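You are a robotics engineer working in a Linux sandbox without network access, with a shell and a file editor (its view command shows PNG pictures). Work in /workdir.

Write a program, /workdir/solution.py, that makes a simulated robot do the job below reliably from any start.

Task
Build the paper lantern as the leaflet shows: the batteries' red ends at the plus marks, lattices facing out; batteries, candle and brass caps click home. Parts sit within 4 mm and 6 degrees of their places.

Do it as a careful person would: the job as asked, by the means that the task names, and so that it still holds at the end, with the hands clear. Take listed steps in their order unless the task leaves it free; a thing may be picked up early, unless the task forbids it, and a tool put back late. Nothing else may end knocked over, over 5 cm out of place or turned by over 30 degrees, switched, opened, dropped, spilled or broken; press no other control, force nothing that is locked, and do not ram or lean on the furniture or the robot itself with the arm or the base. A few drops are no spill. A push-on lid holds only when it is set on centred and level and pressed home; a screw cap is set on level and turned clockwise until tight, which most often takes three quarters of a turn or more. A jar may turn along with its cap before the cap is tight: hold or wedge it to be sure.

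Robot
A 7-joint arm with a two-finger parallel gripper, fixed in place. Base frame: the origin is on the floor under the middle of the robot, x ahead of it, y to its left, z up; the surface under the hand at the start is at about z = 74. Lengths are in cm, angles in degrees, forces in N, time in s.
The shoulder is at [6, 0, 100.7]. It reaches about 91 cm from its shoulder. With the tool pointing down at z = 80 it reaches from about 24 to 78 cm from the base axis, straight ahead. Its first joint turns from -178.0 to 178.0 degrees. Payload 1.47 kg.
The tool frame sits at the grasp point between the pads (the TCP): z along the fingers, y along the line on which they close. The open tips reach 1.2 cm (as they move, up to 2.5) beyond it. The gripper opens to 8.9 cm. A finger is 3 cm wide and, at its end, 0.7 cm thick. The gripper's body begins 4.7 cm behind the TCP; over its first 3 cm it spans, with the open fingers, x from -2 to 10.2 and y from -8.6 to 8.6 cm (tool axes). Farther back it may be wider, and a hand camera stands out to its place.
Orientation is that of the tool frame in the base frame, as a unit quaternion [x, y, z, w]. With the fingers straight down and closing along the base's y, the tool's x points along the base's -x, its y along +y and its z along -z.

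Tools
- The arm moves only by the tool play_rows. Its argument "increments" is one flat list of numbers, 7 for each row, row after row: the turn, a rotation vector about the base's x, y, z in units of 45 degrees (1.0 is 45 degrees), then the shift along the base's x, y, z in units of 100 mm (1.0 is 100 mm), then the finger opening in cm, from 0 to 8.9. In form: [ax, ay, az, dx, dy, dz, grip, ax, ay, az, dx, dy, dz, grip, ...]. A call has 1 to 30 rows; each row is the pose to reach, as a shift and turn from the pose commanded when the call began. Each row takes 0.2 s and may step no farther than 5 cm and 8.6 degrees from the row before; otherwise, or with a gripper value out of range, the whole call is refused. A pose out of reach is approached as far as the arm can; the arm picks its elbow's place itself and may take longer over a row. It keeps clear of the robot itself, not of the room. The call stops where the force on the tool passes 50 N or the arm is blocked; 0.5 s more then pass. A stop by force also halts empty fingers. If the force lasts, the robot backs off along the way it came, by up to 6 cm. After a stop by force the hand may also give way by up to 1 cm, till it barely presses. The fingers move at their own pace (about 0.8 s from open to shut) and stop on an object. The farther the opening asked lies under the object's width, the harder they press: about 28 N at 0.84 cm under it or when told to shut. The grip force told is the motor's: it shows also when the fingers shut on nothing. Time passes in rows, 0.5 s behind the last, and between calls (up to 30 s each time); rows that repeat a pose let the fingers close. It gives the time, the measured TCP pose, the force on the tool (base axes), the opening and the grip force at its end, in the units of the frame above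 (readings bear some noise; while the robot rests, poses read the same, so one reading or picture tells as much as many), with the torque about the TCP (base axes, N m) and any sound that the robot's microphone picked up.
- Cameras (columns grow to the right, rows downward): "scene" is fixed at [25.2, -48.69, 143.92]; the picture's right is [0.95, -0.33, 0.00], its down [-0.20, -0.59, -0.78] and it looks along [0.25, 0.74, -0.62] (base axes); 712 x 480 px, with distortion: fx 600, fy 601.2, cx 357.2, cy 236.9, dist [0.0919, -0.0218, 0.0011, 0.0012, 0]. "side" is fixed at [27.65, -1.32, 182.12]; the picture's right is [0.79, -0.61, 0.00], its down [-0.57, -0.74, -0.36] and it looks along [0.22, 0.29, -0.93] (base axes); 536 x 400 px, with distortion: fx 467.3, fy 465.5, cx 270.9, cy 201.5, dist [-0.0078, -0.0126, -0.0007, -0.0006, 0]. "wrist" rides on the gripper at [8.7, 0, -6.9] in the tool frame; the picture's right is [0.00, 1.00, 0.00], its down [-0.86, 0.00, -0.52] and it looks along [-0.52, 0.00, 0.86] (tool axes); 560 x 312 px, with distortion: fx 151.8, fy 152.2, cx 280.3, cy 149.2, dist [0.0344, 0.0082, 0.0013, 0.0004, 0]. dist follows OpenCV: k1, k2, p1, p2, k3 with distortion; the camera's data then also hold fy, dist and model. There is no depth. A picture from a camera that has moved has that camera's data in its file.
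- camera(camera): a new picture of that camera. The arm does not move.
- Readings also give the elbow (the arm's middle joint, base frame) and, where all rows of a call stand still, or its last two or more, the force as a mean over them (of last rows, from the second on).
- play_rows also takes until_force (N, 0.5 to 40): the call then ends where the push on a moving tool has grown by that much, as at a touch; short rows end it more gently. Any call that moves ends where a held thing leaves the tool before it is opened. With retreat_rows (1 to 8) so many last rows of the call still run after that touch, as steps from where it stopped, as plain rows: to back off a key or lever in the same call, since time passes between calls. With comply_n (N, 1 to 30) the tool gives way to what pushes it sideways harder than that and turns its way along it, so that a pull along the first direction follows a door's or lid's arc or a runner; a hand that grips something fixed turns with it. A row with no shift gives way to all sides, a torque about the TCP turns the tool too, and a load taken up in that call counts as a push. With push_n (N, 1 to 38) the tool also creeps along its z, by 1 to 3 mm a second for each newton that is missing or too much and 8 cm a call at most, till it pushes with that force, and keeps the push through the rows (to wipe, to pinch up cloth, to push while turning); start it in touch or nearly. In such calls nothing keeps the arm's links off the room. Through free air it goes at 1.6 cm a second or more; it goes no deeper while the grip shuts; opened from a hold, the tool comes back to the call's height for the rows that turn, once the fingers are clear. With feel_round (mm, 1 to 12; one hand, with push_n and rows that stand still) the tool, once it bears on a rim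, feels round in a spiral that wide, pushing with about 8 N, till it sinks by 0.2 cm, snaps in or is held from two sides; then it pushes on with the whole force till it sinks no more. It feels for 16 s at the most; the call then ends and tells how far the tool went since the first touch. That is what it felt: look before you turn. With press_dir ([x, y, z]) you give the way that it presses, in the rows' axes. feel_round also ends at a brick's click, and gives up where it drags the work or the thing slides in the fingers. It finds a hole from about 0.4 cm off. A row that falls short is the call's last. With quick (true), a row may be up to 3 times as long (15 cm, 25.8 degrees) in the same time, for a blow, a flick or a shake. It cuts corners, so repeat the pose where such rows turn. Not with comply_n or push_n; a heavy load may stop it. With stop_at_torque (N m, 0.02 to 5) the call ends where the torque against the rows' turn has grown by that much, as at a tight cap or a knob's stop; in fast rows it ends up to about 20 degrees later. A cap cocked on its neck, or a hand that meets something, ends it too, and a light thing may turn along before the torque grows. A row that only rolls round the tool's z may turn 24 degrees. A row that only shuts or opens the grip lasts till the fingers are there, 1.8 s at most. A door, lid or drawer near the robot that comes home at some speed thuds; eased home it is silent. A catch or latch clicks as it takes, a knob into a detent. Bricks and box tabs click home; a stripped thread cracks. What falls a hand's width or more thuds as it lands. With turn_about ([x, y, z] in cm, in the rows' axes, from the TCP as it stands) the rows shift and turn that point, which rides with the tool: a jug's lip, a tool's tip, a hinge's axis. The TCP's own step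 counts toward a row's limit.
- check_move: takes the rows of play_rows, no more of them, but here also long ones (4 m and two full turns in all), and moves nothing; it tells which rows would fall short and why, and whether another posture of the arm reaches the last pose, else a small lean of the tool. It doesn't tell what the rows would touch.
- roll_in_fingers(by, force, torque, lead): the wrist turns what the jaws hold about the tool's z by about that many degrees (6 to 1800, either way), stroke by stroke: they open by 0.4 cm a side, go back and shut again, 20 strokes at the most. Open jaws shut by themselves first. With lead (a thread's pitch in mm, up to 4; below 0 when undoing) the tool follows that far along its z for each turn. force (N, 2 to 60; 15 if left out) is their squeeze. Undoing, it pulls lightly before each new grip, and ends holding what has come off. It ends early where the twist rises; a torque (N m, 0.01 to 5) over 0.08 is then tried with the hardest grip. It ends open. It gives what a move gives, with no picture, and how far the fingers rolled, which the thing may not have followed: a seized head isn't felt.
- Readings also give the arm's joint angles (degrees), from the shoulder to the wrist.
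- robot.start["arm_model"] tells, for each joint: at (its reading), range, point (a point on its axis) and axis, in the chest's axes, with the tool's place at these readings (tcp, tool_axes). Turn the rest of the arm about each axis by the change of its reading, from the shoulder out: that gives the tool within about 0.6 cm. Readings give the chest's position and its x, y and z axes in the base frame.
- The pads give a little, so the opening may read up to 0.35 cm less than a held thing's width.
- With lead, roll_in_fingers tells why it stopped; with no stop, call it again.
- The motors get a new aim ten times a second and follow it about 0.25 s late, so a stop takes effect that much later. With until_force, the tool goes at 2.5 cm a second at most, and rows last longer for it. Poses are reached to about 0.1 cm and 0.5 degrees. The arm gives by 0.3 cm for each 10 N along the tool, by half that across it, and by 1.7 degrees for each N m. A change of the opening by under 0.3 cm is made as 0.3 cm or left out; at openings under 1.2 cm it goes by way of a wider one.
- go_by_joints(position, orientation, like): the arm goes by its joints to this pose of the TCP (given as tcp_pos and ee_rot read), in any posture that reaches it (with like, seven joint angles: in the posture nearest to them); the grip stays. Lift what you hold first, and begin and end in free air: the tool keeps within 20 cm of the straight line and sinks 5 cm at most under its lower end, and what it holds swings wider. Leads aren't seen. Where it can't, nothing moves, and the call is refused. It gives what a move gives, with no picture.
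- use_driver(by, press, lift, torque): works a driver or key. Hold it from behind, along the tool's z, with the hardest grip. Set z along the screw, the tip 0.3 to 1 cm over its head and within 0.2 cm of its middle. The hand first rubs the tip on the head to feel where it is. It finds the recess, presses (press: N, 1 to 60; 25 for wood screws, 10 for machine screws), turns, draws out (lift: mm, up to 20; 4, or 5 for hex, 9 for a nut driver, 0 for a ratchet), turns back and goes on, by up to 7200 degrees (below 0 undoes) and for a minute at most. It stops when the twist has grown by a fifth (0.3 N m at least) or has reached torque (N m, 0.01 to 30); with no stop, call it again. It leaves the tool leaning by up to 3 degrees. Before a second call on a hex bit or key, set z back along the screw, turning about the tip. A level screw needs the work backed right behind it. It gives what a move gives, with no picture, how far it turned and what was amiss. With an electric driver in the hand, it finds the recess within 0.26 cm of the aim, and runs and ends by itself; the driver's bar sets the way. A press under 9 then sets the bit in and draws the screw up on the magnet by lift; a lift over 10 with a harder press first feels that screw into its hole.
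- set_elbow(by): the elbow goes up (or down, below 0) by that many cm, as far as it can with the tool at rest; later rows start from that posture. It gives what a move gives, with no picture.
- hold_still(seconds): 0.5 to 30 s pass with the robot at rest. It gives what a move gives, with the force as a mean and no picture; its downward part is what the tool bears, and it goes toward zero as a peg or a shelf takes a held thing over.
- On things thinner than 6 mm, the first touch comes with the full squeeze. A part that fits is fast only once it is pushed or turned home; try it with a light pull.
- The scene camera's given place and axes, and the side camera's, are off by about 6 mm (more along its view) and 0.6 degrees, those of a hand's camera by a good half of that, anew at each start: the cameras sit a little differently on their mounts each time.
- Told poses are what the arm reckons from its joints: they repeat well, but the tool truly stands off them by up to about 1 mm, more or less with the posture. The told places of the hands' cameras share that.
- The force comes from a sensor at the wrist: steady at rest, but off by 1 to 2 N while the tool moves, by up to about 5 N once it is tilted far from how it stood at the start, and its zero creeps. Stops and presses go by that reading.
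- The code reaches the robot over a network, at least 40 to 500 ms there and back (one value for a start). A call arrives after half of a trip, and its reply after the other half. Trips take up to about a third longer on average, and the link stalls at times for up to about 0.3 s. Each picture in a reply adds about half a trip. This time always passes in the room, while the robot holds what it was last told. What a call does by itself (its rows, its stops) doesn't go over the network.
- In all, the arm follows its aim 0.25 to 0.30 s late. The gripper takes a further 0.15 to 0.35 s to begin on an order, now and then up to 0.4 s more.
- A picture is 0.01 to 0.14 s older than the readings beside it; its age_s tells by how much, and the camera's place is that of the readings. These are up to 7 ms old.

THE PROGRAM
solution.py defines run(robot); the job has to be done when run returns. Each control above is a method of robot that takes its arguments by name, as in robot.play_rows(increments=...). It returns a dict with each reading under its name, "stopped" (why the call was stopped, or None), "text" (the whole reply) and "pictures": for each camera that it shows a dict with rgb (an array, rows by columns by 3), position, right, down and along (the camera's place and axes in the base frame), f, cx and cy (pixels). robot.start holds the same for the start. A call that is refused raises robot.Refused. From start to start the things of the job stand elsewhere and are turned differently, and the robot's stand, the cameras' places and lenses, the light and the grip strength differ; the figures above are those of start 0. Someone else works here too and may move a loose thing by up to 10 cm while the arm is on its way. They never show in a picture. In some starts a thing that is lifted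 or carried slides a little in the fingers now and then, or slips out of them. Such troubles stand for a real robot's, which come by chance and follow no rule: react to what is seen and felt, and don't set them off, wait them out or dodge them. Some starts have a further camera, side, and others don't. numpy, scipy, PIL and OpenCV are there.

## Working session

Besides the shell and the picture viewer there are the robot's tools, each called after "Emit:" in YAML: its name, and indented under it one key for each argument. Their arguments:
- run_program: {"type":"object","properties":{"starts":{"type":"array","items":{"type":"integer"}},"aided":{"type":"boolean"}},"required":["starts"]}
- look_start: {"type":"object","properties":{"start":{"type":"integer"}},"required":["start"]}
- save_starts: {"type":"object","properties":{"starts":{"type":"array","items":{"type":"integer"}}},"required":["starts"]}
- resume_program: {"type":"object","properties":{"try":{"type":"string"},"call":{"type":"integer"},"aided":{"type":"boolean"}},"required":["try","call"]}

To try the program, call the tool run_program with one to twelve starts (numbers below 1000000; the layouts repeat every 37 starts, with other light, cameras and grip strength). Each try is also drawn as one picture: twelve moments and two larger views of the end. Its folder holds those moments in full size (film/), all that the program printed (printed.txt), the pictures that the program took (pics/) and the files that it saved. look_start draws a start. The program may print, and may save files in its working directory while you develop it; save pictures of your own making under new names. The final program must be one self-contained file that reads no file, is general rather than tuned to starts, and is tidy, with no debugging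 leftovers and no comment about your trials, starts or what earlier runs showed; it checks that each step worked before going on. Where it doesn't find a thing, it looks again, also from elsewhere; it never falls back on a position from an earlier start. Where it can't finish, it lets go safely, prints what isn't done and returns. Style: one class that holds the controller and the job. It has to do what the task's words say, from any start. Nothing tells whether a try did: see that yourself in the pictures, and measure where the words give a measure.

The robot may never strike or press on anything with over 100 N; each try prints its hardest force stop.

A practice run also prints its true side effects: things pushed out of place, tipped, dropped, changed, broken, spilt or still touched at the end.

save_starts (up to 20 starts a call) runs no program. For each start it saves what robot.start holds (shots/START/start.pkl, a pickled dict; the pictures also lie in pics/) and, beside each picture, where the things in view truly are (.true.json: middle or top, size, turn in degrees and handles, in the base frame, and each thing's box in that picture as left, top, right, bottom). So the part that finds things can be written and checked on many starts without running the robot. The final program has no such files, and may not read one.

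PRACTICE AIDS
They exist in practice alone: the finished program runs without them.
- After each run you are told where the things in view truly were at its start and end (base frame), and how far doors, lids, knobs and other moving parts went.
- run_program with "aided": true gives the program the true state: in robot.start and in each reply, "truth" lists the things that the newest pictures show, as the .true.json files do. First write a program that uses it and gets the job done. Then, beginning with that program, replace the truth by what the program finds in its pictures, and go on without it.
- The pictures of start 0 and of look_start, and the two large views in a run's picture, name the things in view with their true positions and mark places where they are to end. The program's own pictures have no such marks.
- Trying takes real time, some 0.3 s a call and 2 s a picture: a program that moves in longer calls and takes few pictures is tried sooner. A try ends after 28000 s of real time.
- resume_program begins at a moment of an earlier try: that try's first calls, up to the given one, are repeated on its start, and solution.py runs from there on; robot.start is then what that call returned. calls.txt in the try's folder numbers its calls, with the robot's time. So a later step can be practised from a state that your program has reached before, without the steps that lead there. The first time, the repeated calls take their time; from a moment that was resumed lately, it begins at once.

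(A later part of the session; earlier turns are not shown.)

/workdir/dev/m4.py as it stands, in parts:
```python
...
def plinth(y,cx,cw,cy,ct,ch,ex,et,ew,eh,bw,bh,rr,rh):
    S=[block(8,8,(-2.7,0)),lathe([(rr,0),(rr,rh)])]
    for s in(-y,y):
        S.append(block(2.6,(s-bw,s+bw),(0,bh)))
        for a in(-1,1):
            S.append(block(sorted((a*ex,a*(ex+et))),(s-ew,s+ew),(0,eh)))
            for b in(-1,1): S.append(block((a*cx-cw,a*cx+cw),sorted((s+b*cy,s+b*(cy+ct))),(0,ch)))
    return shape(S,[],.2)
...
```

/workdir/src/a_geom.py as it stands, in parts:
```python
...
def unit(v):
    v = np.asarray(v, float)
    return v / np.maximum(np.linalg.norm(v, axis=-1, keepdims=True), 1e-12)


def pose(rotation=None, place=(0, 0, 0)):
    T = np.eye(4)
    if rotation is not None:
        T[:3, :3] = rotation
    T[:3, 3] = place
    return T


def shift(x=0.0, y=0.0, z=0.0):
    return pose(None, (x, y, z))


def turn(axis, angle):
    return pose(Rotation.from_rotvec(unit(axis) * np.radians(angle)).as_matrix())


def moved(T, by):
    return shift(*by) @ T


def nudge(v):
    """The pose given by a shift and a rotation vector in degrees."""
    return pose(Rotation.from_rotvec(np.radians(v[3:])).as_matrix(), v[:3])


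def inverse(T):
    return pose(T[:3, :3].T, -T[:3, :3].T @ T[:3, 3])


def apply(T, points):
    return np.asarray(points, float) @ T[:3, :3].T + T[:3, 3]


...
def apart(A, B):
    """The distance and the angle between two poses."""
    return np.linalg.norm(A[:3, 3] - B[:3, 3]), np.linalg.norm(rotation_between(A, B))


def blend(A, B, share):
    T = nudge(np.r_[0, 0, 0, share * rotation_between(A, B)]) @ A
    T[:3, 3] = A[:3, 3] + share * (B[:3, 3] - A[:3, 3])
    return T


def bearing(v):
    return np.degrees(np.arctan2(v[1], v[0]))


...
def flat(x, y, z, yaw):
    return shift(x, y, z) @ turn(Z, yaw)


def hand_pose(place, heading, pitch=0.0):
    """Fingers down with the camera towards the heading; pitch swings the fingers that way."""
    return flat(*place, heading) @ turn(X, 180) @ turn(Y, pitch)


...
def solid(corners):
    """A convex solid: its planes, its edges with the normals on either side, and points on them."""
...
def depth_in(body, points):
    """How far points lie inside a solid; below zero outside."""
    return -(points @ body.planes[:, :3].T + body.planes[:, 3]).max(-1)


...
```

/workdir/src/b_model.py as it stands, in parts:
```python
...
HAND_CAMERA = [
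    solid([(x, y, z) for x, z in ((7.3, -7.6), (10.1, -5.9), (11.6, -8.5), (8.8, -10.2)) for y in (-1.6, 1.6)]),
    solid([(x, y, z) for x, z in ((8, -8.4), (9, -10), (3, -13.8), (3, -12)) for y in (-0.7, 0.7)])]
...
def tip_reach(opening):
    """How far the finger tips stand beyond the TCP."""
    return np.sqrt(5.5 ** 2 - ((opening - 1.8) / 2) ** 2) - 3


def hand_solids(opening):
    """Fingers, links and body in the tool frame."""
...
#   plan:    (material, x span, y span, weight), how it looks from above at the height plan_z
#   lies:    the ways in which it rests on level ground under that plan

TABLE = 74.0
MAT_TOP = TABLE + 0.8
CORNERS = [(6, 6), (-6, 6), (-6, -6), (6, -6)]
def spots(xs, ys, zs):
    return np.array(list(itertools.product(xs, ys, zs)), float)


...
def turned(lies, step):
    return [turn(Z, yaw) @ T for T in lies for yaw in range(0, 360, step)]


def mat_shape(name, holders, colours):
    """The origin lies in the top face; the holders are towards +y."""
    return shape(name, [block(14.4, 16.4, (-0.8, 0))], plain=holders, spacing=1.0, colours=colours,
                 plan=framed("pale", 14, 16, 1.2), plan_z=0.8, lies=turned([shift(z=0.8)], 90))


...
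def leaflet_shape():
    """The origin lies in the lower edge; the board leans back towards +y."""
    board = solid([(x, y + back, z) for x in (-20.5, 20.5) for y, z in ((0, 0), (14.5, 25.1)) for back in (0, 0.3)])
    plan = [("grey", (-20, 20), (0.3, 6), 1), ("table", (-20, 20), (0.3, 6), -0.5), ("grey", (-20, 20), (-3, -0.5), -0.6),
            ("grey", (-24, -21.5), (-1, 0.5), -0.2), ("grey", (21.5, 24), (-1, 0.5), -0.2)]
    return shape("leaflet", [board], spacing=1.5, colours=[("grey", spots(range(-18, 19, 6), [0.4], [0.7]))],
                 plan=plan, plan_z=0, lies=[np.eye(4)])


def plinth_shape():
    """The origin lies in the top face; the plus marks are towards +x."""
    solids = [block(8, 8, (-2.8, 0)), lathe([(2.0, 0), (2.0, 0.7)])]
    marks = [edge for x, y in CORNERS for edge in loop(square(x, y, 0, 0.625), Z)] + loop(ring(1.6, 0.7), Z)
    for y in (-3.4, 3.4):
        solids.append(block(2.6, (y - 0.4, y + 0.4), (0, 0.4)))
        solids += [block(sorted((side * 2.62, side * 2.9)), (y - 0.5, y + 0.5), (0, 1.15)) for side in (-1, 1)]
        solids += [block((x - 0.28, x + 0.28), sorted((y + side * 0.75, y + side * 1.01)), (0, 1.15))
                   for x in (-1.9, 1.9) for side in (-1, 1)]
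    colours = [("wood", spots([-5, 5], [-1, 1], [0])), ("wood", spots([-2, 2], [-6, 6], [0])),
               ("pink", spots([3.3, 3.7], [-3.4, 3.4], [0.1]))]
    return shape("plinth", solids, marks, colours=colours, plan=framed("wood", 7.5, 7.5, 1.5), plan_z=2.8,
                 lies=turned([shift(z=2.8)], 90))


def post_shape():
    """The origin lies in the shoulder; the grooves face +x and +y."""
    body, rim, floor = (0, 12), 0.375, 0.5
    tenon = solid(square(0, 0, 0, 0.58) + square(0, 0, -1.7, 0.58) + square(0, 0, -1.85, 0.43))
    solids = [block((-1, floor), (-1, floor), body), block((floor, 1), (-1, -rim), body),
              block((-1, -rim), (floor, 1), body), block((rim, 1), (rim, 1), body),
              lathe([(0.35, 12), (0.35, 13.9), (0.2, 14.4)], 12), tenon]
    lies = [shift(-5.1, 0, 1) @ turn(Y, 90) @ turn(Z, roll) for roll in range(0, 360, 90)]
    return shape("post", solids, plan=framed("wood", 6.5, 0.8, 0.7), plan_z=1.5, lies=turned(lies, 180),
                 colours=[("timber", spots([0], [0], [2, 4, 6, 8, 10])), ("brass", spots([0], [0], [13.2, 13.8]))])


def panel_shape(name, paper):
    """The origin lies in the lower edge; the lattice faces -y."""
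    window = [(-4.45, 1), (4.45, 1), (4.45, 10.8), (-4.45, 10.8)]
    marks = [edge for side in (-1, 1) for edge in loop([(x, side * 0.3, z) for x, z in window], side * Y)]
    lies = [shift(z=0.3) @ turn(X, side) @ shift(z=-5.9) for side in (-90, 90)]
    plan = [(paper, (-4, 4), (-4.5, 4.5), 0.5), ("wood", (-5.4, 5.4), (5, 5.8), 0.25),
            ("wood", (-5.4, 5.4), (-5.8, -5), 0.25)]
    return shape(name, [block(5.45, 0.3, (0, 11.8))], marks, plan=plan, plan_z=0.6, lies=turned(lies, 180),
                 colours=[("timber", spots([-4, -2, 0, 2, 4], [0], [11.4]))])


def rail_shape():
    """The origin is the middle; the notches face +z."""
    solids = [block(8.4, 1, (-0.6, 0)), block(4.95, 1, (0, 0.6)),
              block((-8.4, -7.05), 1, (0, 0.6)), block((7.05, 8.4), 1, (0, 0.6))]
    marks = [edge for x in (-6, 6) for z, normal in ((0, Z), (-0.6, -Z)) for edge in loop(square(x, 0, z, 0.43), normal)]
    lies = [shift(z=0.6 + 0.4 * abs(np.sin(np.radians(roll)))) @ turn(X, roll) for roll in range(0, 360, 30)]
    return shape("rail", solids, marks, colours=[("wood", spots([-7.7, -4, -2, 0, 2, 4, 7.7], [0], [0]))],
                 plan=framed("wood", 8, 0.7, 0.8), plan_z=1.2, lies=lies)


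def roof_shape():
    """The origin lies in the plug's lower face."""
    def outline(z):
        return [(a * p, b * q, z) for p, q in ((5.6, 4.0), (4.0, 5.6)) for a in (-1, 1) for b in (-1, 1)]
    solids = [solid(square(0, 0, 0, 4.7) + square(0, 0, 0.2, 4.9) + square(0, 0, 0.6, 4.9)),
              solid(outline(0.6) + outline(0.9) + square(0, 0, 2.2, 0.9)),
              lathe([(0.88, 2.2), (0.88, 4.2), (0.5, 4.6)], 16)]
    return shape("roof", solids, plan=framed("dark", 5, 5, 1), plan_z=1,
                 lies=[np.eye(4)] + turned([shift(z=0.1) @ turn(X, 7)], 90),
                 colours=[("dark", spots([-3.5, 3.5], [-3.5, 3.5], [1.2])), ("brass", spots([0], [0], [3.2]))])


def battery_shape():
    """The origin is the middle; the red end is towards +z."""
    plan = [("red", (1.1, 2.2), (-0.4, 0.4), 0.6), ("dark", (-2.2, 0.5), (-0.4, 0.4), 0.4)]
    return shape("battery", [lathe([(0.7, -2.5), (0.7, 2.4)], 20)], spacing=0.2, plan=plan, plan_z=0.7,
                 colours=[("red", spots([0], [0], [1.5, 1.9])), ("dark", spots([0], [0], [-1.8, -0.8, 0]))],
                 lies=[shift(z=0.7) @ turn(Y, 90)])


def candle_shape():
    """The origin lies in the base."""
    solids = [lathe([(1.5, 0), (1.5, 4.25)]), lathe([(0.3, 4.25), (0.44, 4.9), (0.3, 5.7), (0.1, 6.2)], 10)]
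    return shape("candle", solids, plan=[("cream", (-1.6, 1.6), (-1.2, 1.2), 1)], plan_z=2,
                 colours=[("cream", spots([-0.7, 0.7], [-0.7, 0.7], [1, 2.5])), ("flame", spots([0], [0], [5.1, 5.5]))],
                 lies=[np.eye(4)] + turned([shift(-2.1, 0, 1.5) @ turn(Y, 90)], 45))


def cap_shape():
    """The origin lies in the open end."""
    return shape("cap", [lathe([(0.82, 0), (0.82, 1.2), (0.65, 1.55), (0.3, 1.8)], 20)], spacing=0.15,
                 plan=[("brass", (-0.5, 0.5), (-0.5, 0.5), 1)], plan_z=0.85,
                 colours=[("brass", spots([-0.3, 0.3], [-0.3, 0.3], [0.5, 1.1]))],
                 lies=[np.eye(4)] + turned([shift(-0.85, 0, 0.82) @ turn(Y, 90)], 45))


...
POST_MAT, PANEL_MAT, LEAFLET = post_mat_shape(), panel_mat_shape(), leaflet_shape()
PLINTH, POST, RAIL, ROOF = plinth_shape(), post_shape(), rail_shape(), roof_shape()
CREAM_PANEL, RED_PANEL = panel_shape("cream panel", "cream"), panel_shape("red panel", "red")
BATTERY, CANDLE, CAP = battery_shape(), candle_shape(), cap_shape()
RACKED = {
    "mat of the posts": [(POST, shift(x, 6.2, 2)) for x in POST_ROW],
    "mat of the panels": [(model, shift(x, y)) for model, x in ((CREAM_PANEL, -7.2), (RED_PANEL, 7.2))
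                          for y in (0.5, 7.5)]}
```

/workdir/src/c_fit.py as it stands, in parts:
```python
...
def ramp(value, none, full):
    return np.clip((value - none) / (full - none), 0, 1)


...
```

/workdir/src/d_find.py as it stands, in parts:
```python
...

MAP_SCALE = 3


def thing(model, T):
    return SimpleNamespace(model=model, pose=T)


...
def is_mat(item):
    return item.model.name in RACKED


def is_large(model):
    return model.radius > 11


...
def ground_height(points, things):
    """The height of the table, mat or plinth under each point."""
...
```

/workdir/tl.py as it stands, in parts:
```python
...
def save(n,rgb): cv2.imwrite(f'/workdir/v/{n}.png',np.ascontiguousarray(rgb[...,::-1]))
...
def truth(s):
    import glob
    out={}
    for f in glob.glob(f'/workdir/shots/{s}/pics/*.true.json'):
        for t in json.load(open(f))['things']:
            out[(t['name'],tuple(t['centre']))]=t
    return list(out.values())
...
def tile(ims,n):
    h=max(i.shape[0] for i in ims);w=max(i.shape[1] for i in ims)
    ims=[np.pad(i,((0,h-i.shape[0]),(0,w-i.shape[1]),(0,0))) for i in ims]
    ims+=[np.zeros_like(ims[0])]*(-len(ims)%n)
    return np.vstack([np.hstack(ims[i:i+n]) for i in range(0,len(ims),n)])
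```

```bash
cd /workdir; cat runs/009_start3/out.txt | sed 's/  */ /g'
```

```text
start [ 0.05 -0.06 0.05 -0.08 0.22 -0.12] [30.3, -6.7, -29.2, 121.1, -3.6, 65.0, -37.1]
0 0.03 [ 0.03 -0.04 0.04 -0.08 0.22 -0.01] [30.4, -6.7, -29.2, 121.1, -3.6, 65.0, -37.1]
0 0.06 [ 0.03 -0.04 0.04 -0.08 0.22 -0.01] [30.4, -6.7, -29.2, 121.1, -3.6, 65.0, -37.2]
0 0.09 [ 0.12 -0.08 0.04 0.03 0.25 -0.01] [30.3, -6.5, -29.3, 120.9, -3.5, 65.0, -37.3]
0 0.12 [ 0.11 -0.08 0.03 -0.08 0.22 -0.01] [30.3, -6.5, -29.3, 120.9, -3.5, 65.0, -37.3]
0 0.15 [ 0.11 -0.08 0.03 -0.08 0.22 -0.01] [30.3, -6.5, -29.3, 120.9, -3.5, 65.0, -37.3]
0 0.18 [ 0.16 0.04 0.05 -0.08 0.22 -0.01] [30.4, -6.4, -29.2, 120.9, -3.4, 65.0, -37.2]
0 0.21 [ 0.26 -0.04 0.04 0.03 0.25 -0.01] [30.3, -6.2, -29.3, 120.7, -3.3, 65.0, -37.3]
0 0.24 [ 0.26 -0.03 0.05 -0.08 0.22 -0.01] [30.4, -6.2, -29.2, 120.7, -3.3, 65.0, -37.3]
0 0.21 [ 0.26 -0.03 0.04 -0.08 0.22 -0.01] [30.4, -6.2, -29.2, 120.7, -3.3, 65.0, -37.3]
0 0.18 [ 0.26 -0.03 0.05 -0.08 0.22 -0.01] [30.4, -6.2, -29.2, 120.7, -3.3, 65.0, -37.3]
0 0.15 [ 0.17 0.04 0.05 -0.08 0.22 -0.01] [30.4, -6.4, -29.2, 120.9, -3.5, 65.0, -37.2]
0 0.12 [ 0.13 -0.08 0.03 -0.08 0.22 -0.01] [30.3, -6.5, -29.2, 120.9, -3.5, 65.0, -37.3]
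0 0.09 [ 0.13 -0.07 0.04 -0.08 0.22 -0.01] [30.3, -6.5, -29.2, 120.9, -3.5, 65.0, -37.3]
0 0.06 [ 0.01 -0.03 0.03 -0.08 0.22 -0.01] [30.3, -6.7, -29.1, 121.1, -3.6, 65.0, -37.2]
0 0.03 [ 0.01 -0.04 0.04 -0.08 0.22 -0.01] [30.3, -6.7, -29.1, 121.1, -3.6, 65.0, -37.2]
0 0.00 [ 0.01 -0.04 0.04 -0.08 0.22 -0.01] [30.3, -6.7, -29.1, 121.1, -3.6, 65.0, -37.2]
1 0.03 [ 0.01 -0.04 0.04 -0.08 0.22 -0.01] [30.3, -6.7, -29.1, 121.1, -3.6, 65.0, -37.2]
1 0.06 [ 0.01 -0.04 0.04 -0.08 0.22 -0.01] [30.3, -6.7, -29.1, 121.1, -3.6, 65.0, -37.2]
1 0.09 [-0.04 0.1 0.03 -0.08 0.22 -0.01] [30.4, -6.8, -29.0, 121.2, -3.6, 65.0, -36.9]
1 0.12 [-0.04 0.08 0.04 -0.08 0.22 -0.01] [30.4, -6.8, -29.0, 121.2, -3.6, 65.0, -36.9]
1 0.15 [-0.04 0.08 0.04 -0.08 0.22 -0.01] [30.4, -6.8, -29.0, 121.2, -3.6, 65.0, -36.9]
1 0.18 [-0.04 0.08 0.04 -0.08 0.22 -0.01] [30.4, -6.8, -29.0, 121.2, -3.6, 65.0, -36.9]
1 0.21 [ 0.02 0.18 0.04 -0.08 0.22 -0.01] [30.4, -6.7, -29.0, 121.1, -3.6, 65.0, -36.9]
1 0.24 [ 0.02 0.16 0.04 -0.08 0.22 -0.01] [30.4, -6.7, -29.0, 121.1, -3.6, 65.0, -36.9]
1 0.21 [ 0.02 0.17 0.04 -0.08 0.22 -0.01] [30.4, -6.7, -29.0, 121.1, -3.6, 65.0, -36.9]
1 0.18 [ 0.02 0.16 0.04 -0.08 0.22 -0.01] [30.4, -6.7, -29.0, 121.1, -3.6, 65.0, -36.9]
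1 0.15 [-0.03 0.08 0.02 0.03 0.25 -0.01] [30.3, -6.8, -29.0, 121.2, -3.6, 65.0, -37.0]
1 0.12 [-0.03 0.09 0.03 -0.08 0.22 -0.01] [30.4, -6.8, -29.0, 121.2, -3.6, 65.0, -36.9]
1 0.09 [-0.03 0.09 0.03 -0.08 0.22 -0.01] [30.4, -6.8, -29.0, 121.2, -3.6, 65.0, -36.9]
1 0.06 [-0.03 0.09 0.03 -0.08 0.22 -0.01] [30.4, -6.8, -29.0, 121.2, -3.6, 65.0, -37.0]
1 0.03 [ 0.03 -0.03 0.06 -0.08 0.22 -0.01] [30.3, -6.7, -29.1, 121.1, -3.6, 65.0, -37.2]
1 0.00 [ 0.02 -0.02 0.05 -0.08 0.22 -0.01] [30.3, -6.7, -29.1, 121.1, -3.6, 65.0, -37.2]
5 0.15 [ 0.03 -0.02 0.05 -0.08 0.22 -0.01] [30.3, -6.7, -29.1, 121.1, -3.6, 65.0, -37.2]
5 0.30 [ 0.03 -0.02 0.05 -0.08 0.22 -0.01] [30.3, -6.7, -29.1, 121.1, -3.6, 65.0, -37.2]
5 0.45 [ 0.03 -0.02 0.05 -0.08 0.22 0.5 ] [30.3, -6.7, -29.1, 121.1, -3.6, 65.0, -37.7]
5 0.60 [ 0.03 -0.02 0.05 -0.08 0.22 0.5 ] [30.3, -6.7, -29.1, 121.1, -3.6, 65.0, -37.7]
5 0.75 [ 0.03 -0.02 0.05 -0.08 0.22 0.5 ] [30.3, -6.7, -29.1, 121.1, -3.6, 65.0, -37.7]
5 0.90 [ 0.03 -0.02 0.05 -0.08 0.22 1.11] [30.3, -6.7, -29.1, 121.1, -3.6, 65.0, -38.2]
5 0.75 [ 0.03 -0.02 0.05 -0.08 0.22 0.96] [30.3, -6.7, -29.1, 121.1, -3.6, 65.0, -38.2]
5 0.60 [ 0.03 -0.02 0.05 -0.08 0.22 0.5 ] [30.3, -6.7, -29.1, 121.1, -3.6, 65.0, -37.6]
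5 0.45 [ 0.03 -0.02 0.05 -0.08 0.22 0.5 ] [30.3, -6.7, -29.1, 121.1, -3.6, 65.0, -37.7]
5 0.30 [ 0.03 -0.02 0.05 -0.08 0.22 0.5 ] [30.3, -6.7, -29.1, 121.1, -3.6, 65.0, -37.7]
5 0.15 [ 0.03 -0.02 0.05 -0.08 0.22 -0.01] [30.2, -6.7, -29.1, 121.1, -3.6, 65.0, -37.2]
5 -0.00 [ 0.03 -0.02 0.05 -0.08 0.22 -0.01] [30.2, -6.7, -29.1, 121.1, -3.6, 65.0, -37.2]
3 0.15 [ 0.03 -0.02 0.05 -0.08 0.22 -0.01] [30.2, -6.7, -29.1, 121.1, -3.6, 65.0, -37.2]
3 0.30 [ 0.03 -0.04 0.05 0.47 0.05 -0.01] [30.2, -6.9, -29.2, 121.3, -3.2, 64.8, -37.5]
3 0.45 [ 0.02 -0.03 0.06 0.47 0.05 -0.01] [30.2, -6.9, -29.2, 121.3, -3.2, 64.8, -37.5]
3 0.60 [ 0.02 -0.03 0.05 0.47 0.05 -0.01] [30.2, -6.9, -29.2, 121.3, -3.2, 64.8, -37.5]
3 0.75 [ 0.02 -0.03 0.05 0.47 0.05 -0.01] [30.2, -6.9, -29.2, 121.3, -3.2, 64.8, -37.5]
3 0.90 [ 0.02 -0.05 0.05 0.91 -0.16 -0.01] [30.1, -7.1, -29.4, 121.5, -2.8, 64.5, -37.9]
3 0.75 [ 0.02 -0.04 0.06 0.91 -0.16 -0.01] [30.1, -7.1, -29.3, 121.5, -2.8, 64.5, -37.9]
3 0.60 [ 0.03 -0.02 0.06 0.36 0.01 -0.01] [30.1, -6.9, -29.2, 121.3, -3.2, 64.8, -37.5]
3 0.45 [ 0.03 -0.03 0.05 0.47 0.05 -0.01] [30.1, -6.9, -29.2, 121.3, -3.2, 64.8, -37.5]
3 0.30 [ 0.03 -0.03 0.06 0.47 0.05 -0.01] [30.1, -6.9, -29.2, 121.3, -3.2, 64.8, -37.5]
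3 0.15 [ 0.03 -0.03 0.06 0.47 0.05 -0.01] [30.1, -6.9, -29.2, 121.3, -3.2, 64.8, -37.5]
3 -0.00 [ 0.03 -0.02 0.06 -0.08 0.22 -0.01] [30.2, -6.7, -29.0, 121.1, -3.6, 65.0, -37.2]
updown [-0.02 -0.03 0.09 0.04 -0.11 -0.01] [29.9, -7.0, -28.7, 121.4, -3.7, 64.7, -37.0]
updown [-0.01 -0.05 0.05 0. 0. -0.01] [29.7, -6.9, -28.5, 121.4, -3.6, 64.7, -37.1]
updown [-0.02 -0.03 0.06 0. 0. -0.01] [29.4, -7.0, -28.3, 121.5, -3.6, 64.7, -37.1]
updown [ 0.01 -0.06 0.1 0.04 -0.11 -0.01] [29.1, -6.9, -28.0, 121.4, -3.6, 64.8, -37.2]
side [-0.02 -0.03 0.01 0.04 -0.11 -0.01] [28.9, -6.9, -27.8, 121.5, -3.5, 64.6, -37.2]
side [ 0. 0.01 0.03 0.04 -0.11 -0.01] [28.7, -6.9, -27.5, 121.5, -3.5, 64.6, -37.2]
side [ 0.01 0.02 -0.01 0. 0. 0.13] [28.4, -6.8, -27.3, 121.4, -3.4, 64.6, -37.3]
hold [-0.03 -0.02 0.04 0. 0. -0.01] [28.4, -6.9, -27.3, 121.4, -3.5, 64.7, -37.2]
down 0.5 [-0.01 -0.05 -0.51 0. 0. -0.01] [28.4, -6.6, -27.4, 122.0, -3.3, 63.8, -37.4]
down 1.0 [ 0.05 -0.03 -0.99 0.04 -0.11 -0.01] [28.3, -6.3, -27.4, 122.6, -3.2, 63.0, -37.5]
down 1.5 [ 0.02 -0.01 -1.46 0. 0. -0.01] [28.3, -6.0, -27.4, 123.2, -3.1, 62.2, -37.5]
down 2.0 [-0.04 -0.03 -2.01 0. 0. -0.01] [28.2, -5.8, -27.4, 123.9, -3.0, 61.3, -37.6]
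down 2.5 [-0.01 0.01 -2.43 0. 0. -0.01] [28.2, -5.5, -27.4, 124.3, -2.8, 60.6, -37.7]
down 3.0 [-0.01 -0.02 -2.96 0. 0. -0.01] [28.1, -5.1, -27.5, 124.8, -2.7, 59.8, -37.9]
down 3.5 [ 0.01 -0. -3.43 0. 0. -0.01] [28.1, -4.8, -27.5, 125.3, -2.5, 58.9, -38.0]
down 4.0 [ 0.02 -0.03 -3.98 0. 0. -0.01] [28.0, -4.3, -27.5, 125.8, -2.3, 58.1, -38.2]
```

```bash
cd /workdir
python - <<'E'
b=open('/workdir/src/b_model.py').read()
b=b.replace('''#   lies:    the ways in which it rests on level ground under that plan
''','''#   lies:    the ways in which it rests on the ground under that plan
#   twins:   the turns about its z that leave it the same
#   hold:    where and how the fingers may take it
''')
b=b.replace('''def mat_shape(''','''def hold(width, anchors, pads, closing=None, gape=1.5, lift=2.0):
    """anchors are points of the part, pads where on the pads (aside, in from the tips) they may lie.

    The best of each comes first. Without closing axes the part is round.
    """
    return SimpleNamespace(width=width, anchors=np.array(anchors, float), pads=pads, closing=closing,
                           opening=width + gape, lift=lift)


def mat_shape(''')
b=b.replace('''lies=turned([shift(z=0.8)], 90))''','''lies=turned([shift(z=0.8)], 90), twins=1)''')
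b=b.replace('''                 plan=plan, plan_z=0, lies=[np.eye(4)])''','''                 plan=plan, plan_z=0, lies=[np.eye(4)], twins=1,
                 room=[solid([(x, y, z) for x in (-23, 23) for y, z in ((-2, 0), (13, 27), (19, 27), (19, 0))])])''')
b=b.replace('''                 lies=turned([shift(z=2.8)], 90))''','''                 lies=turned([shift(z=2.8)], 90), twins=1)''')
b=b.replace('''spots([0], [0], [13.2, 13.8]))])''','''spots([0], [0], [13.2, 13.8]))],
                 twins=1, hold=hold(2, [(0, 0, 10.5), (0, 0, 8)], [(0, 1.4), (0, 0.7), (0.6, 0.6), (-0.6, 0.6)], [X, Y], 1.8, 2.8))''')
b=b.replace('''[0], [11.4]))])''','''[0], [11.4]))],
                 twins=1, hold=hold(0.6, [(0, 0, 11.3), (3, 0, 11.3), (-3, 0, 11.3)], [(0, 1.2)], [Y], 2.0, 2.2))''')
b=b.replace('''plan_z=1.2, lies=lies)''','''plan_z=1.2, lies=lies, twins=2,
                 hold=hold(2, [(x, 0, 0) for x in (0, 1.5, -1.5, 3, -3)],
                           [(0, 0.35), (0, 0.1), (0.8, 0.3), (-0.8, 0.3), (0, -0.15)], [Y]))''')
b=b.replace('''("brass", spots([0], [0], [3.2]))])''','''("brass", spots([0], [0], [3.2]))],
                 twins=4, hold=hold(1.76, [(0, 0, 3.4)], [(0, 0.9), (0, 0.5)], gape=2))''')
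b=b.replace('''                 lies=[shift(z=0.7) @ turn(Y, 90)])''','''                 lies=[shift(z=0.7 + abs(tilt) / 30) @ turn(Y, 90 + tilt) for tilt in (0, -14, 14)], twins=ROUND,
                 hold=hold(1.4, [(0, 0, z) for z in (0, 0.8, -0.8)], [(0, 0.4), (0, 0.25), (0.8, 0.5), (-0.8, 0.5)]))''')
b=b.replace('''turned([shift(-2.1, 0, 1.5) @ turn(Y, 90)], 45))''','''turned([shift(-2.1, 0, 1.5) @ turn(Y, 90)], 45), twins=ROUND,
                 hold=hold(3, [(0, 0, 2.9), (0, 0, 2.1)], [(0, 1), (0.6, 0.7), (-0.6, 0.7), (0, 0.5)]))''')
b=b.replace('''turned([shift(-0.85, 0, 0.82) @ turn(Y, 90)], 45))''','''turned([shift(-0.85, 0, 0.82) @ turn(Y, 90)], 45), twins=ROUND,
                 hold=hold(1.64, [(0, 0, 0.7)], [(0, 0.45), (0.9, 0.5), (-0.9, 0.5)]))''')
b=b.replace("TABLE = 74.0\n","ROUND = 24\nTABLE = 74.0\n")
b+='''

def seat(model, T, entry, near=(), clicks=False):
    """A place on the plinth; the part first meets its neighbours entry above it."""
    return SimpleNamespace(model=model, pose=T, entry=entry, clicks=clicks, part=None)


def leaflet_steps():
    """The seats, step by step as the leaflet shows them."""
    def sides(yaws, T):
        return [turn(Z, yaw) @ shift(y=-6) @ T for yaw in yaws]
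    steps = [("batteries", BATTERY, [shift(0, y, 1.1) @ turn(Y, 90) for y in (-3.4, 3.4)], 0.75),
             ("candle", CANDLE, [np.eye(4)], 0.7),
             ("posts", POST, sides((0, 90, 180, 270), shift(x=-6)), 1.85),
             ("cream panels", CREAM_PANEL, sides((0, 180), np.eye(4)), 12),
             ("red panels", RED_PANEL, sides((90, 270), np.eye(4)), 12),
             ("lower rails", RAIL, sides((0, 180), shift(z=12.6)), 2.4),
             ("upper rails", RAIL, sides((90, 270), shift(z=12.6) @ turn(X, 180)), 1.8),
             ("brass caps", CAP, [shift(x, y, 13.2) for x, y in CORNERS], 1.2),
             ("roof", ROOF, [shift(z=12.6)], 0.6)]
    return [(name, [SimpleNamespace(key=(name, k), model=model, pose=T, entry=entry, part=None)
                    for k, T in enumerate(poses)]) for name, model, poses, entry in steps]
'''
i=b.index('def seat(');j=b.index('def leaflet_steps')
b=b[:i]+b[j:]
open('/workdir/src/b_model.py','w').write(b)
d=open('/workdir/src/d_find.py').read()
d=d.replace('''def thing(model, T):
    return SimpleNamespace(model=model, pose=T)
''','''def thing(model, T, carrier=None):
    """Something on the table; one that sits in a carrier (a mat or the plinth) moves with it."""
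    return SimpleNamespace(number=next(NUMBERS), model=model, pose=T, carrier=carrier, lost=False)
''').replace("MAP_SCALE = 3\n","MAP_SCALE = 3\nNUMBERS = itertools.count()\n")
d=d.replace('''def is_large(''','''def twin_near(model, T, reference):
    """The pose among those that look the same which is nearest to the reference."""
    R = T[:3, :3].T @ reference[:3, :3]
    roll = np.degrees(np.arctan2(R[1, 0] - R[0, 1], R[0, 0] + R[1, 1]))
    step = 360 / model.twins
    return T @ turn(Z, roll if model.twins == ROUND else step * round(roll / step))


def is_large(''')
open('/workdir/src/d_find.py','w').write(d)
E
cat > src/e_plan.py <<'E'


# ---------------------------------------------------------------- reach and room

SHOULDER = np.array([6, 0, 100.7])
UPPER_ARM, FOREARM, WRIST_OFFSET, HAND_LENGTH = 29.8, 35.1, 7.6, 24.7


def dot(a, b):
    return (a * b).sum(-1)


def tilt_of(T):
    """How far the fingers are from pointing straight down."""
    return np.degrees(np.arccos(np.clip(-T[..., 2, 2], -1, 1)))


def strain(T):
    """How awkward tool poses are for the arm with its elbow up; infinite where it can't take them."""
    along = T[..., :3, 2]
    out = T[..., :3, 3] - HAND_LENGTH * along - SHOULDER
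    wrist = out - WRIST_OFFSET * unit(out - dot(out, along)[..., None] * along)
    span, level = np.linalg.norm(wrist, axis=-1), np.hypot(wrist[..., 0], wrist[..., 1])
    bend = np.arccos(np.clip((FOREARM ** 2 + span ** 2 - UPPER_ARM ** 2) / (2 * FOREARM * span), -1, 1))
    dip = (np.arctan2(-wrist[..., 2], level) + bend + np.radians(12.75))[..., None]
    radial = unit(wrist * (1, 1, 0))
    forearm = np.cos(dip) * radial - np.sin(dip) * Z
    hinge = unit(np.cross(forearm, along))
    twist = np.degrees(np.arccos(np.clip(dot(hinge, np.cross(Z, radial)), -1, 1)))
    flex = np.degrees(np.arccos(np.clip(dot(forearm, along), -1, 1)))
    roll = np.degrees(np.arccos(np.clip(-dot(hinge, T[..., :3, 1]), -1, 1)))
    cost = roll / 250 + ramp(roll, 120, 160) + ramp(span, 60, 64) + ramp(flex, 30, 12) + ramp(twist, 60, 110)
    possible = (span < 64) & (level > 14) & (flex > 12) & (flex < 160) & (twist < 110) & (roll < 160)
    return np.where(possible, cost, np.inf)


def to_polar(T):
    """Azimuth, radius and height about the arm's axis, the fingers' swing (two numbers) and their twist."""
    offset = T[:3, 3] - SHOULDER
    local = turn(Z, -bearing(offset)) @ T
    swing = unit(np.cross(-Z, local[:3, 2])) * tilt_of(T)
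    upright = nudge(np.r_[0, 0, 0, -swing]) @ local
    return np.r_[bearing(offset), np.hypot(*offset[:2]), T[2, 3], swing[:2], bearing(upright[:3, 0])]


def from_polar(p):
    return shift(*SHOULDER[:2]) @ turn(Z, p[0]) @ nudge(np.r_[p[1], 0, p[2], p[3], p[4], 0]) @ hand_pose((0, 0, 0), p[5])


def polar_leg(a, b, step=4.0, turn_step=7.5):
    """The poses after a, up to b, on the way round the arm's axis."""
    d = b - a
    length = np.linalg.norm([np.radians(d[0]) * max(a[1], b[1]), d[1], d[2]])
    angle = np.hypot(abs(d[0] + d[5]) + abs(d[0]) * tilt_of(from_polar(b)) / 60, np.hypot(d[3], d[4]))
    count = int(max(length / step, angle / turn_step)) + 1
    return [from_polar(a + d * k / count) for k in range(1, count + 1)]


def straight_leg(A, B, step, turn_step=7.5):
    length, angle = apart(A, B)
    count = int(max(length / step, angle / turn_step)) + 1
    return [blend(A, B, k / count) for k in range(1, count + 1)]


def raised(p, height):
    """A polar pose taken up to a height and drawn in as far as the arm's reach asks."""
    q = np.r_[p[:2], max(p[2], height), p[3:]]
    for inward in np.arange(0, 30, 1.5):
        trial = q - (0, inward, 0, 0, 0, 0)
        if np.isfinite(strain(from_polar(trial * (1, 1, 1, 1, 1, 0)))):
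            return trial
    return q


def room_of(things):
    """The things as obstacles: points on all their edges, and their larger solids."""
    points, bodies = [np.zeros((1, 3))], []
    for item in things:
        back = inverse(item.pose)
        for body in getattr(item.model, "room", item.model.solids):
            points.append(apply(item.pose, body.skin))
            if body.radius > 1.4:
                bodies.append(SimpleNamespace(planes=body.planes @ back, radius=body.radius,
                                              middle=apply(item.pose, body.middle)))
    return SimpleNamespace(points=np.vstack(points), bodies=bodies)


def hand_load(opening, model=None, grip=None):
    """What moves with the tool, as solids, their place on the tool and the extra berth that they need."""
    solids = hand_solids(opening)
    load = [(solids[:4], np.eye(4), 0.0), (solids[4:] + HAND_CAMERA, np.eye(4), 0.4)]
    return load + ([(model.solids, grip, 0.0)] if model is not None else [])


def gap(T, load, room, enough=2.0):
    """About how far the load at a tool pose stays from the table and the obstacles."""
    least = enough
    for solids, place, berth in load:
        frame = T @ place
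        skin = apply(frame, np.vstack([body.skin for body in solids]))
        low, high = skin.min(0) - least - berth, skin.max(0) + least + berth
        least = min(least, skin[:, 2].min() - TABLE - berth)
        points = apply(inverse(frame), room.points[((room.points > low) & (room.points < high)).all(1)])
        for body in solids if len(points) else ():
            near = points[dot(points - body.middle, points - body.middle) < (body.radius + least + berth) ** 2]
            if len(near):
                least = min(least, -depth_in(body, near).max() - berth)
        for body in room.bodies:
            if (body.middle > low - body.radius).all() and (body.middle < high + body.radius).all():
                least = min(least, -depth_in(body, skin).max() - berth)
        if least < 0:
            break
    return least


def route(start, goal, load, room):
    """Rows between two polar poses, over whatever stands between them; None if there is no way."""
    ends = [min(1.0, gap(from_polar(p), load, room) - 0.1) for p in (start, goal)]
    for height in np.r_[0, np.arange(min(start[2], goal[2]) + 3, 122, 3)]:
        vias = [start, raised(start, height), raised(goal, height), goal]
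        legs = [(a, b, need) for a, b, need in zip(vias, vias[1:], (ends[0], 1.2, ends[1])) if np.abs(a - b).max() > 1e-3]
        if all(gap(T, load, room) >= need for a, b, need in legs for T in polar_leg(a, b, 2.0)):
            return [T for a, b, _ in legs for T in polar_leg(a, b) + [from_polar(b)]] or [from_polar(goal)]
    return None


# ---------------------------------------------------------------- grasps

def grasps_of(item):
    """Ways to take a thing: tool poses in its frame, the anchor and closing axis of each, and its cost."""
    way = item.model.hold
    if way.closing is not None:
        axes = [side * axis for axis in way.closing for side in (1, -1)]
    else:
        level = np.cross(item.pose[2, :3], Z)
        first = bearing(level) if np.linalg.norm(level) > 0.5 else 0
        axes = [turn(Z, first + angle)[:3, 0] for angle in range(0, 360, 15)]
    found = []
    for axis in axes:
        for pitch in np.arange(0, 360, 7.5):
            along = -turn(axis, pitch)[:3, 2]
            if item.pose[2, :3] @ along > -0.42 or abs(item.pose[2, :3] @ axis) > 0.72:
                continue
            R = np.c_[np.cross(axis, along), axis, along]
            for (a, anchor), (p, (aside, depth)) in itertools.product(enumerate(way.anchors), enumerate(way.pads)):
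                G = pose(R, anchor - R @ (aside, 0, tip_reach(way.width) - depth))
                found.append(SimpleNamespace(pose=G, anchor=anchor, cost=0.35 * (a + p)))
    return found


def standoff(item, tool):
    """The pose from which the open fingers go straight to a grasp."""
    top = apply(inverse(tool) @ item.pose, item.model.corners)[:, 2].min()
    return tool @ shift(z=-np.clip(tip_reach(item.model.hold.opening) - top + 1.2, 3, 7))


def pick_gap(item, tool, room):
    way = item.model.hold
    poses = [(tool, way.opening), (tool, way.width), (blend(tool, standoff(item, tool), 0.4), way.opening),
             (standoff(item, tool), way.opening), (moved(tool, way.lift * Z), way.width)]
    return least_gap(poses, room)


def place_gap(model, tool, rise, room):
    width = model.hold.width
    return least_gap([(tool, width + RELEASE), (tool, width), (moved(tool, rise / 2 * Z), width + RELEASE),
                      (moved(tool, rise * Z), width + RELEASE)], room)


def least_gap(poses, room):
    least = 0.6
    for T, opening in poses:
        if least > 0:
            least = min(least, gap(T, hand_load(opening), room, least))
    return least


RELEASE = 0.7
LEAST_GAP = 0.1


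def pick_options(item):
    """The grasps that the arm can reach, with the tool poses and their costs."""
    grasps = grasps_of(item)
    tools = item.pose @ np.array([grasp.pose for grasp in grasps])
    cost = np.array([grasp.cost for grasp in grasps]) + tilt_of(tools) / 30
    cost += np.maximum(strain(tools), strain(moved(tools, item.model.hold.lift * Z)))
    fingers = np.vstack([body.corners for body in hand_solids(item.model.hold.width)[:2]])
    lowest = (tools[:, 2, :3] @ fingers.T).min(1) + tools[:, 2, 3]
    keep = np.flatnonzero(np.isfinite(cost) & (lowest > TABLE + LEAST_GAP))
    return [grasps[k] for k in keep], tools[keep], cost[keep]


def best_pairs(item, grasps, tools, totals, place_of, rise, room):
    """Goes through a table of costs (grasp by place) and yields the plans that have room, the best first."""
    picks, places, waiting, checks = {}, {}, [], 0
    order = np.argsort(totals, axis=None)[:np.isfinite(totals).sum()]
    for g, p in zip(*np.unravel_index(order, totals.shape)):
        while waiting and waiting[0].cost <= totals[g, p] + 0.1:
            yield waiting.pop(0)
        if g not in picks:
            picks[g], checks = pick_gap(item, tools[g], room), checks + 1
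        if picks[g] >= LEAST_GAP:
            place = place_of(g, p)
            key = tuple(np.round(place[:3].ravel(), 2))
            if key not in places:
                places[key], checks = place_gap(item.model, place, rise, room), checks + 1
            if places[key] >= LEAST_GAP:
                cost = totals[g, p] + 3 * sum(max(0.0, 0.25 - room_left) for room_left in (picks[g], places[key]))
                waiting.append(SimpleNamespace(cost=cost, grasp=grasps[g], pick=tools[g], place=place, goal=p, rise=rise))
                waiting.sort(key=lambda plan: plan.cost)
        if checks > 900:
            break
    yield from waiting


def seat_plans(item, seats, plinth, room):
    """Plans that take a thing straight to one of the seats."""
    grasps, tools, cost = pick_options(item)
    if not grasps:
        return
    model = item.model
    goals = [(seat, seat.pose @ turn(Z, k * 360 / model.twins)) for seat in seats for k in range(model.twins)]
    places = np.array([plinth.pose @ T for _, T in goals])[None] @ np.array([g.pose for g in grasps])[:, None]
    rise = seats[0].entry + HOVER
    totals = cost[:, None] + tilt_of(places) / 15 + np.maximum(strain(places), strain(moved(places, rise * Z)))
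    totals[tilt_of(places) > 55] = np.inf
    for plan in best_pairs(item, grasps, tools, totals, lambda g, p: places[g, p], rise, room):
        plan.seat, plan.goal = goals[plan.goal]
        yield plan


HOVER = 3.0
E
cat > dev/t11.py <<'E'
exec(open('/workdir/dev/lib.py').read())
import time
for T,q in ((hand_pose((15.51,45.12,107.28),180),'102'),(hand_pose((50,0,98),40),'40'),(hand_pose((50,0,80),0,20),'0')):
    print(strain(T),to_polar(T),np.abs(from_polar(to_polar(T))-T).max())
def world(s):
    tr=truth(s); tp=lambda k:[t for t in tr if k in t['name']]; things=[]
    t=tp('plinth')[0]; pl=thing(PLINTH,flat(*t['centre'][:2],76.8,t['yaw'])); things.append(pl)
    for k,m,off,n in (('post',POST_MAT,(-.25,-6.2),4),('panel',PANEL_MAT,(0,-4),4)):
        if len(tp(k))<n: return None,None
        c=np.mean([t['centre'] for t in tp(k)],0); mat=thing(m,flat(c[0],c[1],74.8,tp(k)[0]['yaw'])@shift(*off)); things.append(mat)
        things+=[thing(a,mat.pose@b,mat) for a,b in RACKED[m.name]]
    for t in tp('rail'): things.append(thing(RAIL,flat(*t['centre'],t['yaw'])@turn(X,180 if t['tilt']>90 else 0)))
    for t in tp('batt'): things.append(thing(BATTERY,flat(*t['centre'],t['yaw'])@turn(Y,90)))
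    for t in tp('roof'): things.append(thing(ROOF,flat(*t['centre'][:2],t['centre'][2]-2.3,t['yaw'])))
    return pl,things
for s in range(36):
    pl,things=world(s)
    if pl is None: continue
    out=[]; t0=time.time()
    for name,seats in leaflet_steps():
        for _ in seats:
            free=[x for x in seats if x.part is None]; m=seats[0].model
            c=[t for t in things if t.model is m and t.carrier is not pl and (m is not RAIL or t.pose[2,2]*free[0].pose[2,2]>0)]
            if not c: continue
            it=max(c,key=lambda t:np.linalg.norm(t.pose[:2,3]-SHOULDER[:2]))
            p=next(seat_plans(it,free,pl,room_of([t for t in things if t is not it])),None)
            r=np.linalg.norm(it.pose[:2,3]-SHOULDER[:2])
            if p is None: out.append(f'NONE {name} r{r:.0f}'); seat=free[0]
            else:
                seat=p.seat
                if p.cost>3.5: out.append(f'{name[:5]} c{p.cost:.1f} t{tilt_of(p.pick):.0f}/{tilt_of(p.place):.0f}')
            seat.part=it; it.pose=pl.pose@seat.pose; it.carrier=pl
    print(s,f'r{np.linalg.norm(pl.pose[:2,3]-SHOULDER[:2]):.0f} {time.time()-t0:.1f}s',*out,sep='; ')
E
python dev/t11.py
```

```text
0.4076083877474727 [ 78.1   46.11 107.28   0.    -0.   101.9 ] 5.329070518200751e-15
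0.15999999999999995 [ 0. 44. 98. -0. -0. 40.] 0.0
inf [  0.  44.  80.  -0. -20.   0.] 2.220446049250313e-16
0; r44 0.5s
1; r44 0.7s; NONE batteries r66
2; r35 0.5s
3; r55 1.2s; NONE batteries r67; posts c4.3 t30/30
4; r43 0.4s
5; r40 1.2s; NONE batteries r52
6; r32 0.8s; NONE batteries r54
7; r55 0.9s; NONE batteries r51; cream c3.7 t23/23
8; r37 0.4s
9; r38 1.8s; NONE batteries r74; NONE batteries r60
10; r41 1.3s; NONE batteries r55
11; r44 0.4s; NONE batteries r51
12; r52 0.6s; cream c4.8 t30/30
13; r56 0.6s; NONE batteries r64
14; r42 0.4s
15; r50 0.4s
16; r48 0.5s
17; r42 1.0s; NONE batteries r57
18; r36 0.4s
19; r48 2.6s; NONE batteries r59; NONE batteries r55
20; r41 0.6s; NONE batteries r55
21; r52 1.1s; NONE batteries r73; NONE batteries r58
22; r50 0.6s
23; r49 2.9s; NONE batteries r58; NONE batteries r55
24; r50 0.4s
25; r50 1.7s; NONE batteries r64
26; r55 1.2s; NONE batteries r75; NONE batteries r66; posts c3.6 t23/23
27; r39 1.3s; NONE batteries r51
28; r51 0.9s; NONE batteries r57
29; r43 1.3s; NONE batteries r46
30; r60 1.0s; NONE batteries r61; cream c5.3 t38/38
31; r30 1.2s; NONE batteries r46
32; r42 0.4s
33; r55 1.0s; NONE batteries r80; NONE batteries r57
34; r47 1.2s; NONE batteries r60
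35; r35 0.4s; NONE batteries r59
```

```bash
cd /workdir; wc -l src/*.py; python - <<'E'
s=open('src/e_plan.py').read()
s=s.replace('''    hinge = unit(np.cross(forearm, along))
    twist = np.degrees(np.arccos(np.clip(dot(hinge, np.cross(Z, radial)), -1, 1)))
''','''    tangent = np.cross(Z, radial)
    hinge = np.where(np.abs(dot(along, tangent))[..., None] < 0.2, tangent, unit(np.cross(forearm, along)))
    twist = np.degrees(np.arccos(np.clip(dot(hinge, tangent), -1, 1)))
''')
s=s.replace("ramp(flex, 30, 12) +","0.5 * ramp(flex, 30, 12) +").replace(" & (flex > 12) & (flex < 160)"," & (flex < 160)")
open('src/e_plan.py','w').write(s)
t=open('dev/t11.py').read()
t=t.replace("    for t in tp('batt'): things.append(thing(BATTERY,flat(*t['centre'],t['yaw'])@turn(Y,90)))","""    for t in tp('batt'):
        tilt=np.degrees(np.arcsin(np.clip((t['foot_top_z'][1]-t['foot_top_z'][0]-1.4)/4.8,0,1))); F=flat(*t['centre'],t['yaw'])
        h=ground_height(apply(F,[[2.4,0,0],[-2.4,0,0]]),things); things.append(thing(BATTERY,F@turn(Y,90-tilt*np.sign(h[0]-h[1]))))""")
t=t.replace("out.append(f'NONE {name} r{r:.0f}')","g,tl,c=pick_options(it); room=room_of([t for t in things if t is not it]); ok=[k for k in np.argsort(c)[:300] if pick_gap(it,tl[k],room)>=.1]; out.append(f'NONE {name} r{r:.0f} z{it.pose[2,3]:.1f} picks {len(ok)}')")
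open('dev/t11.py','w').write(t)
E
python dev/t11.py | grep -E "NONE|c[0-9]"
```

```text
  199 src/a_geom.py
  224 src/b_model.py
  197 src/c_fit.py
  167 src/d_find.py
  233 src/e_plan.py
 1020 total
1; r44 1.0s; NONE batteries r66 z75.5 picks 0
3; r55 1.7s; NONE batteries r67 z75.9 picks 0; posts c4.3 t30/30
4; r43 2.1s; NONE batteries r65 z75.3 picks 44
5; r40 1.6s; NONE batteries r52 z75.5 picks 30
6; r32 1.1s; NONE batteries r54 z75.5 picks 0
7; r55 1.2s; NONE batteries r51 z75.9 picks 0; cream c3.7 t23/23
9; r38 2.4s; NONE batteries r74 z74.7 picks 10; NONE batteries r60 z75.9 picks 0
10; r41 1.8s; NONE batteries r55 z75.5 picks 4
11; r44 0.5s; NONE batteries r51 z74.7 picks 0
12; r52 0.6s; cream c4.6 t30/30
13; r56 0.5s; NONE batteries r64 z74.7 picks 0
17; r42 1.2s; NONE batteries r57 z75.5 picks 4
19; r48 3.5s; NONE batteries r59 z75.9 picks 0; NONE batteries r55 z75.5 picks 25
20; r41 0.8s; NONE batteries r55 z74.7 picks 30
21; r52 1.6s; NONE batteries r73 z74.7 picks 18; NONE batteries r58 z75.5 picks 0
23; r49 4.0s; NONE batteries r58 z75.9 picks 0; NONE batteries r55 z75.9 picks 1
25; r50 2.2s; NONE batteries r64 z75.9 picks 1
26; r55 1.7s; NONE batteries r75 z74.7 picks 0; NONE batteries r66 z75.5 picks 30; posts c3.5 t23/23
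27; r39 1.8s; NONE batteries r51 z75.5 picks 0
28; r51 3.1s; NONE batteries r67 z75.2 picks 61; NONE batteries r57 z75.5 picks 0
29; r43 1.6s; NONE batteries r46 z75.5 picks 13
30; r60 1.3s; NONE batteries r61 z75.5 picks 0; cream c5.3 t38/38
31; r30 1.8s; NONE batteries r46 z75.9 picks 2
33; r55 1.3s; NONE batteries r80 z74.7 picks 0; NONE batteries r57 z75.7 picks 2
34; r47 1.8s; NONE batteries r60 z75.5 picks 0
35; r35 0.5s; NONE batteries r59 z74.7 picks 0
```

```bash
cd /workdir; cat > dev/t12.py <<'E'
src=open('/workdir/dev/t11.py').read(); exec(src[:src.index('for T,q in')]+src[src.index('def world'):src.index('for s in range(36)')])
ims=[]
def top(things,F,c,k=16,half=7):
    im=np.full((2*half*k,2*half*k,3),(200,150,90),np.uint8)
    for t in sorted(things,key=lambda t:not is_mat(t)):
        for b in t.model.solids:
            P=apply(inverse(F)@t.pose,b.corners)[:,:2]-c; px=np.round((P*(1,-1)+half)*k).astype(np.int32); h=cv2.convexHull(px)
            col={'rail':(130,60,30),'battery':(40,50,80),'post':(100,40,20)}.get(t.model.name,(200,200,200))
            cv2.fillConvexPoly(im,h,col); cv2.polylines(im,[h],True,(0,0,0))
    return im
for s in range(36):
    pl,things=world(s)
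    if pl is None: continue
    mat=things[1]; seats=leaflet_steps()[0][1]
    for it in [t for t in things if t.model is BATTERY]:
        room=room_of([t for t in things if t is not it])
        if next(seat_plans(it,seats,pl,room),None) is None:
            g,tl,c=pick_options(it); G=np.array([pick_gap(it,T,room) for T in tl]); L=inverse(mat.pose)@it.pose
            im=top(things,mat.pose,L[:2,3]); k=G.argmax() if len(G) else 0
            cv2.putText(im,f'{s} z{it.pose[2,3]:.1f} r{np.linalg.norm(it.pose[:2,3]-(6,0)):.0f} g{G.max() if len(G) else -9:.2f} t{tilt_of(tl[k]) if len(G) else 0:.0f}',(2,14),0,.45,(255,255,255),1); ims.append(im[:,:-2])
save('t1',tile(ims,7))
E
python dev/t12.py
```

```text
(no output)
```

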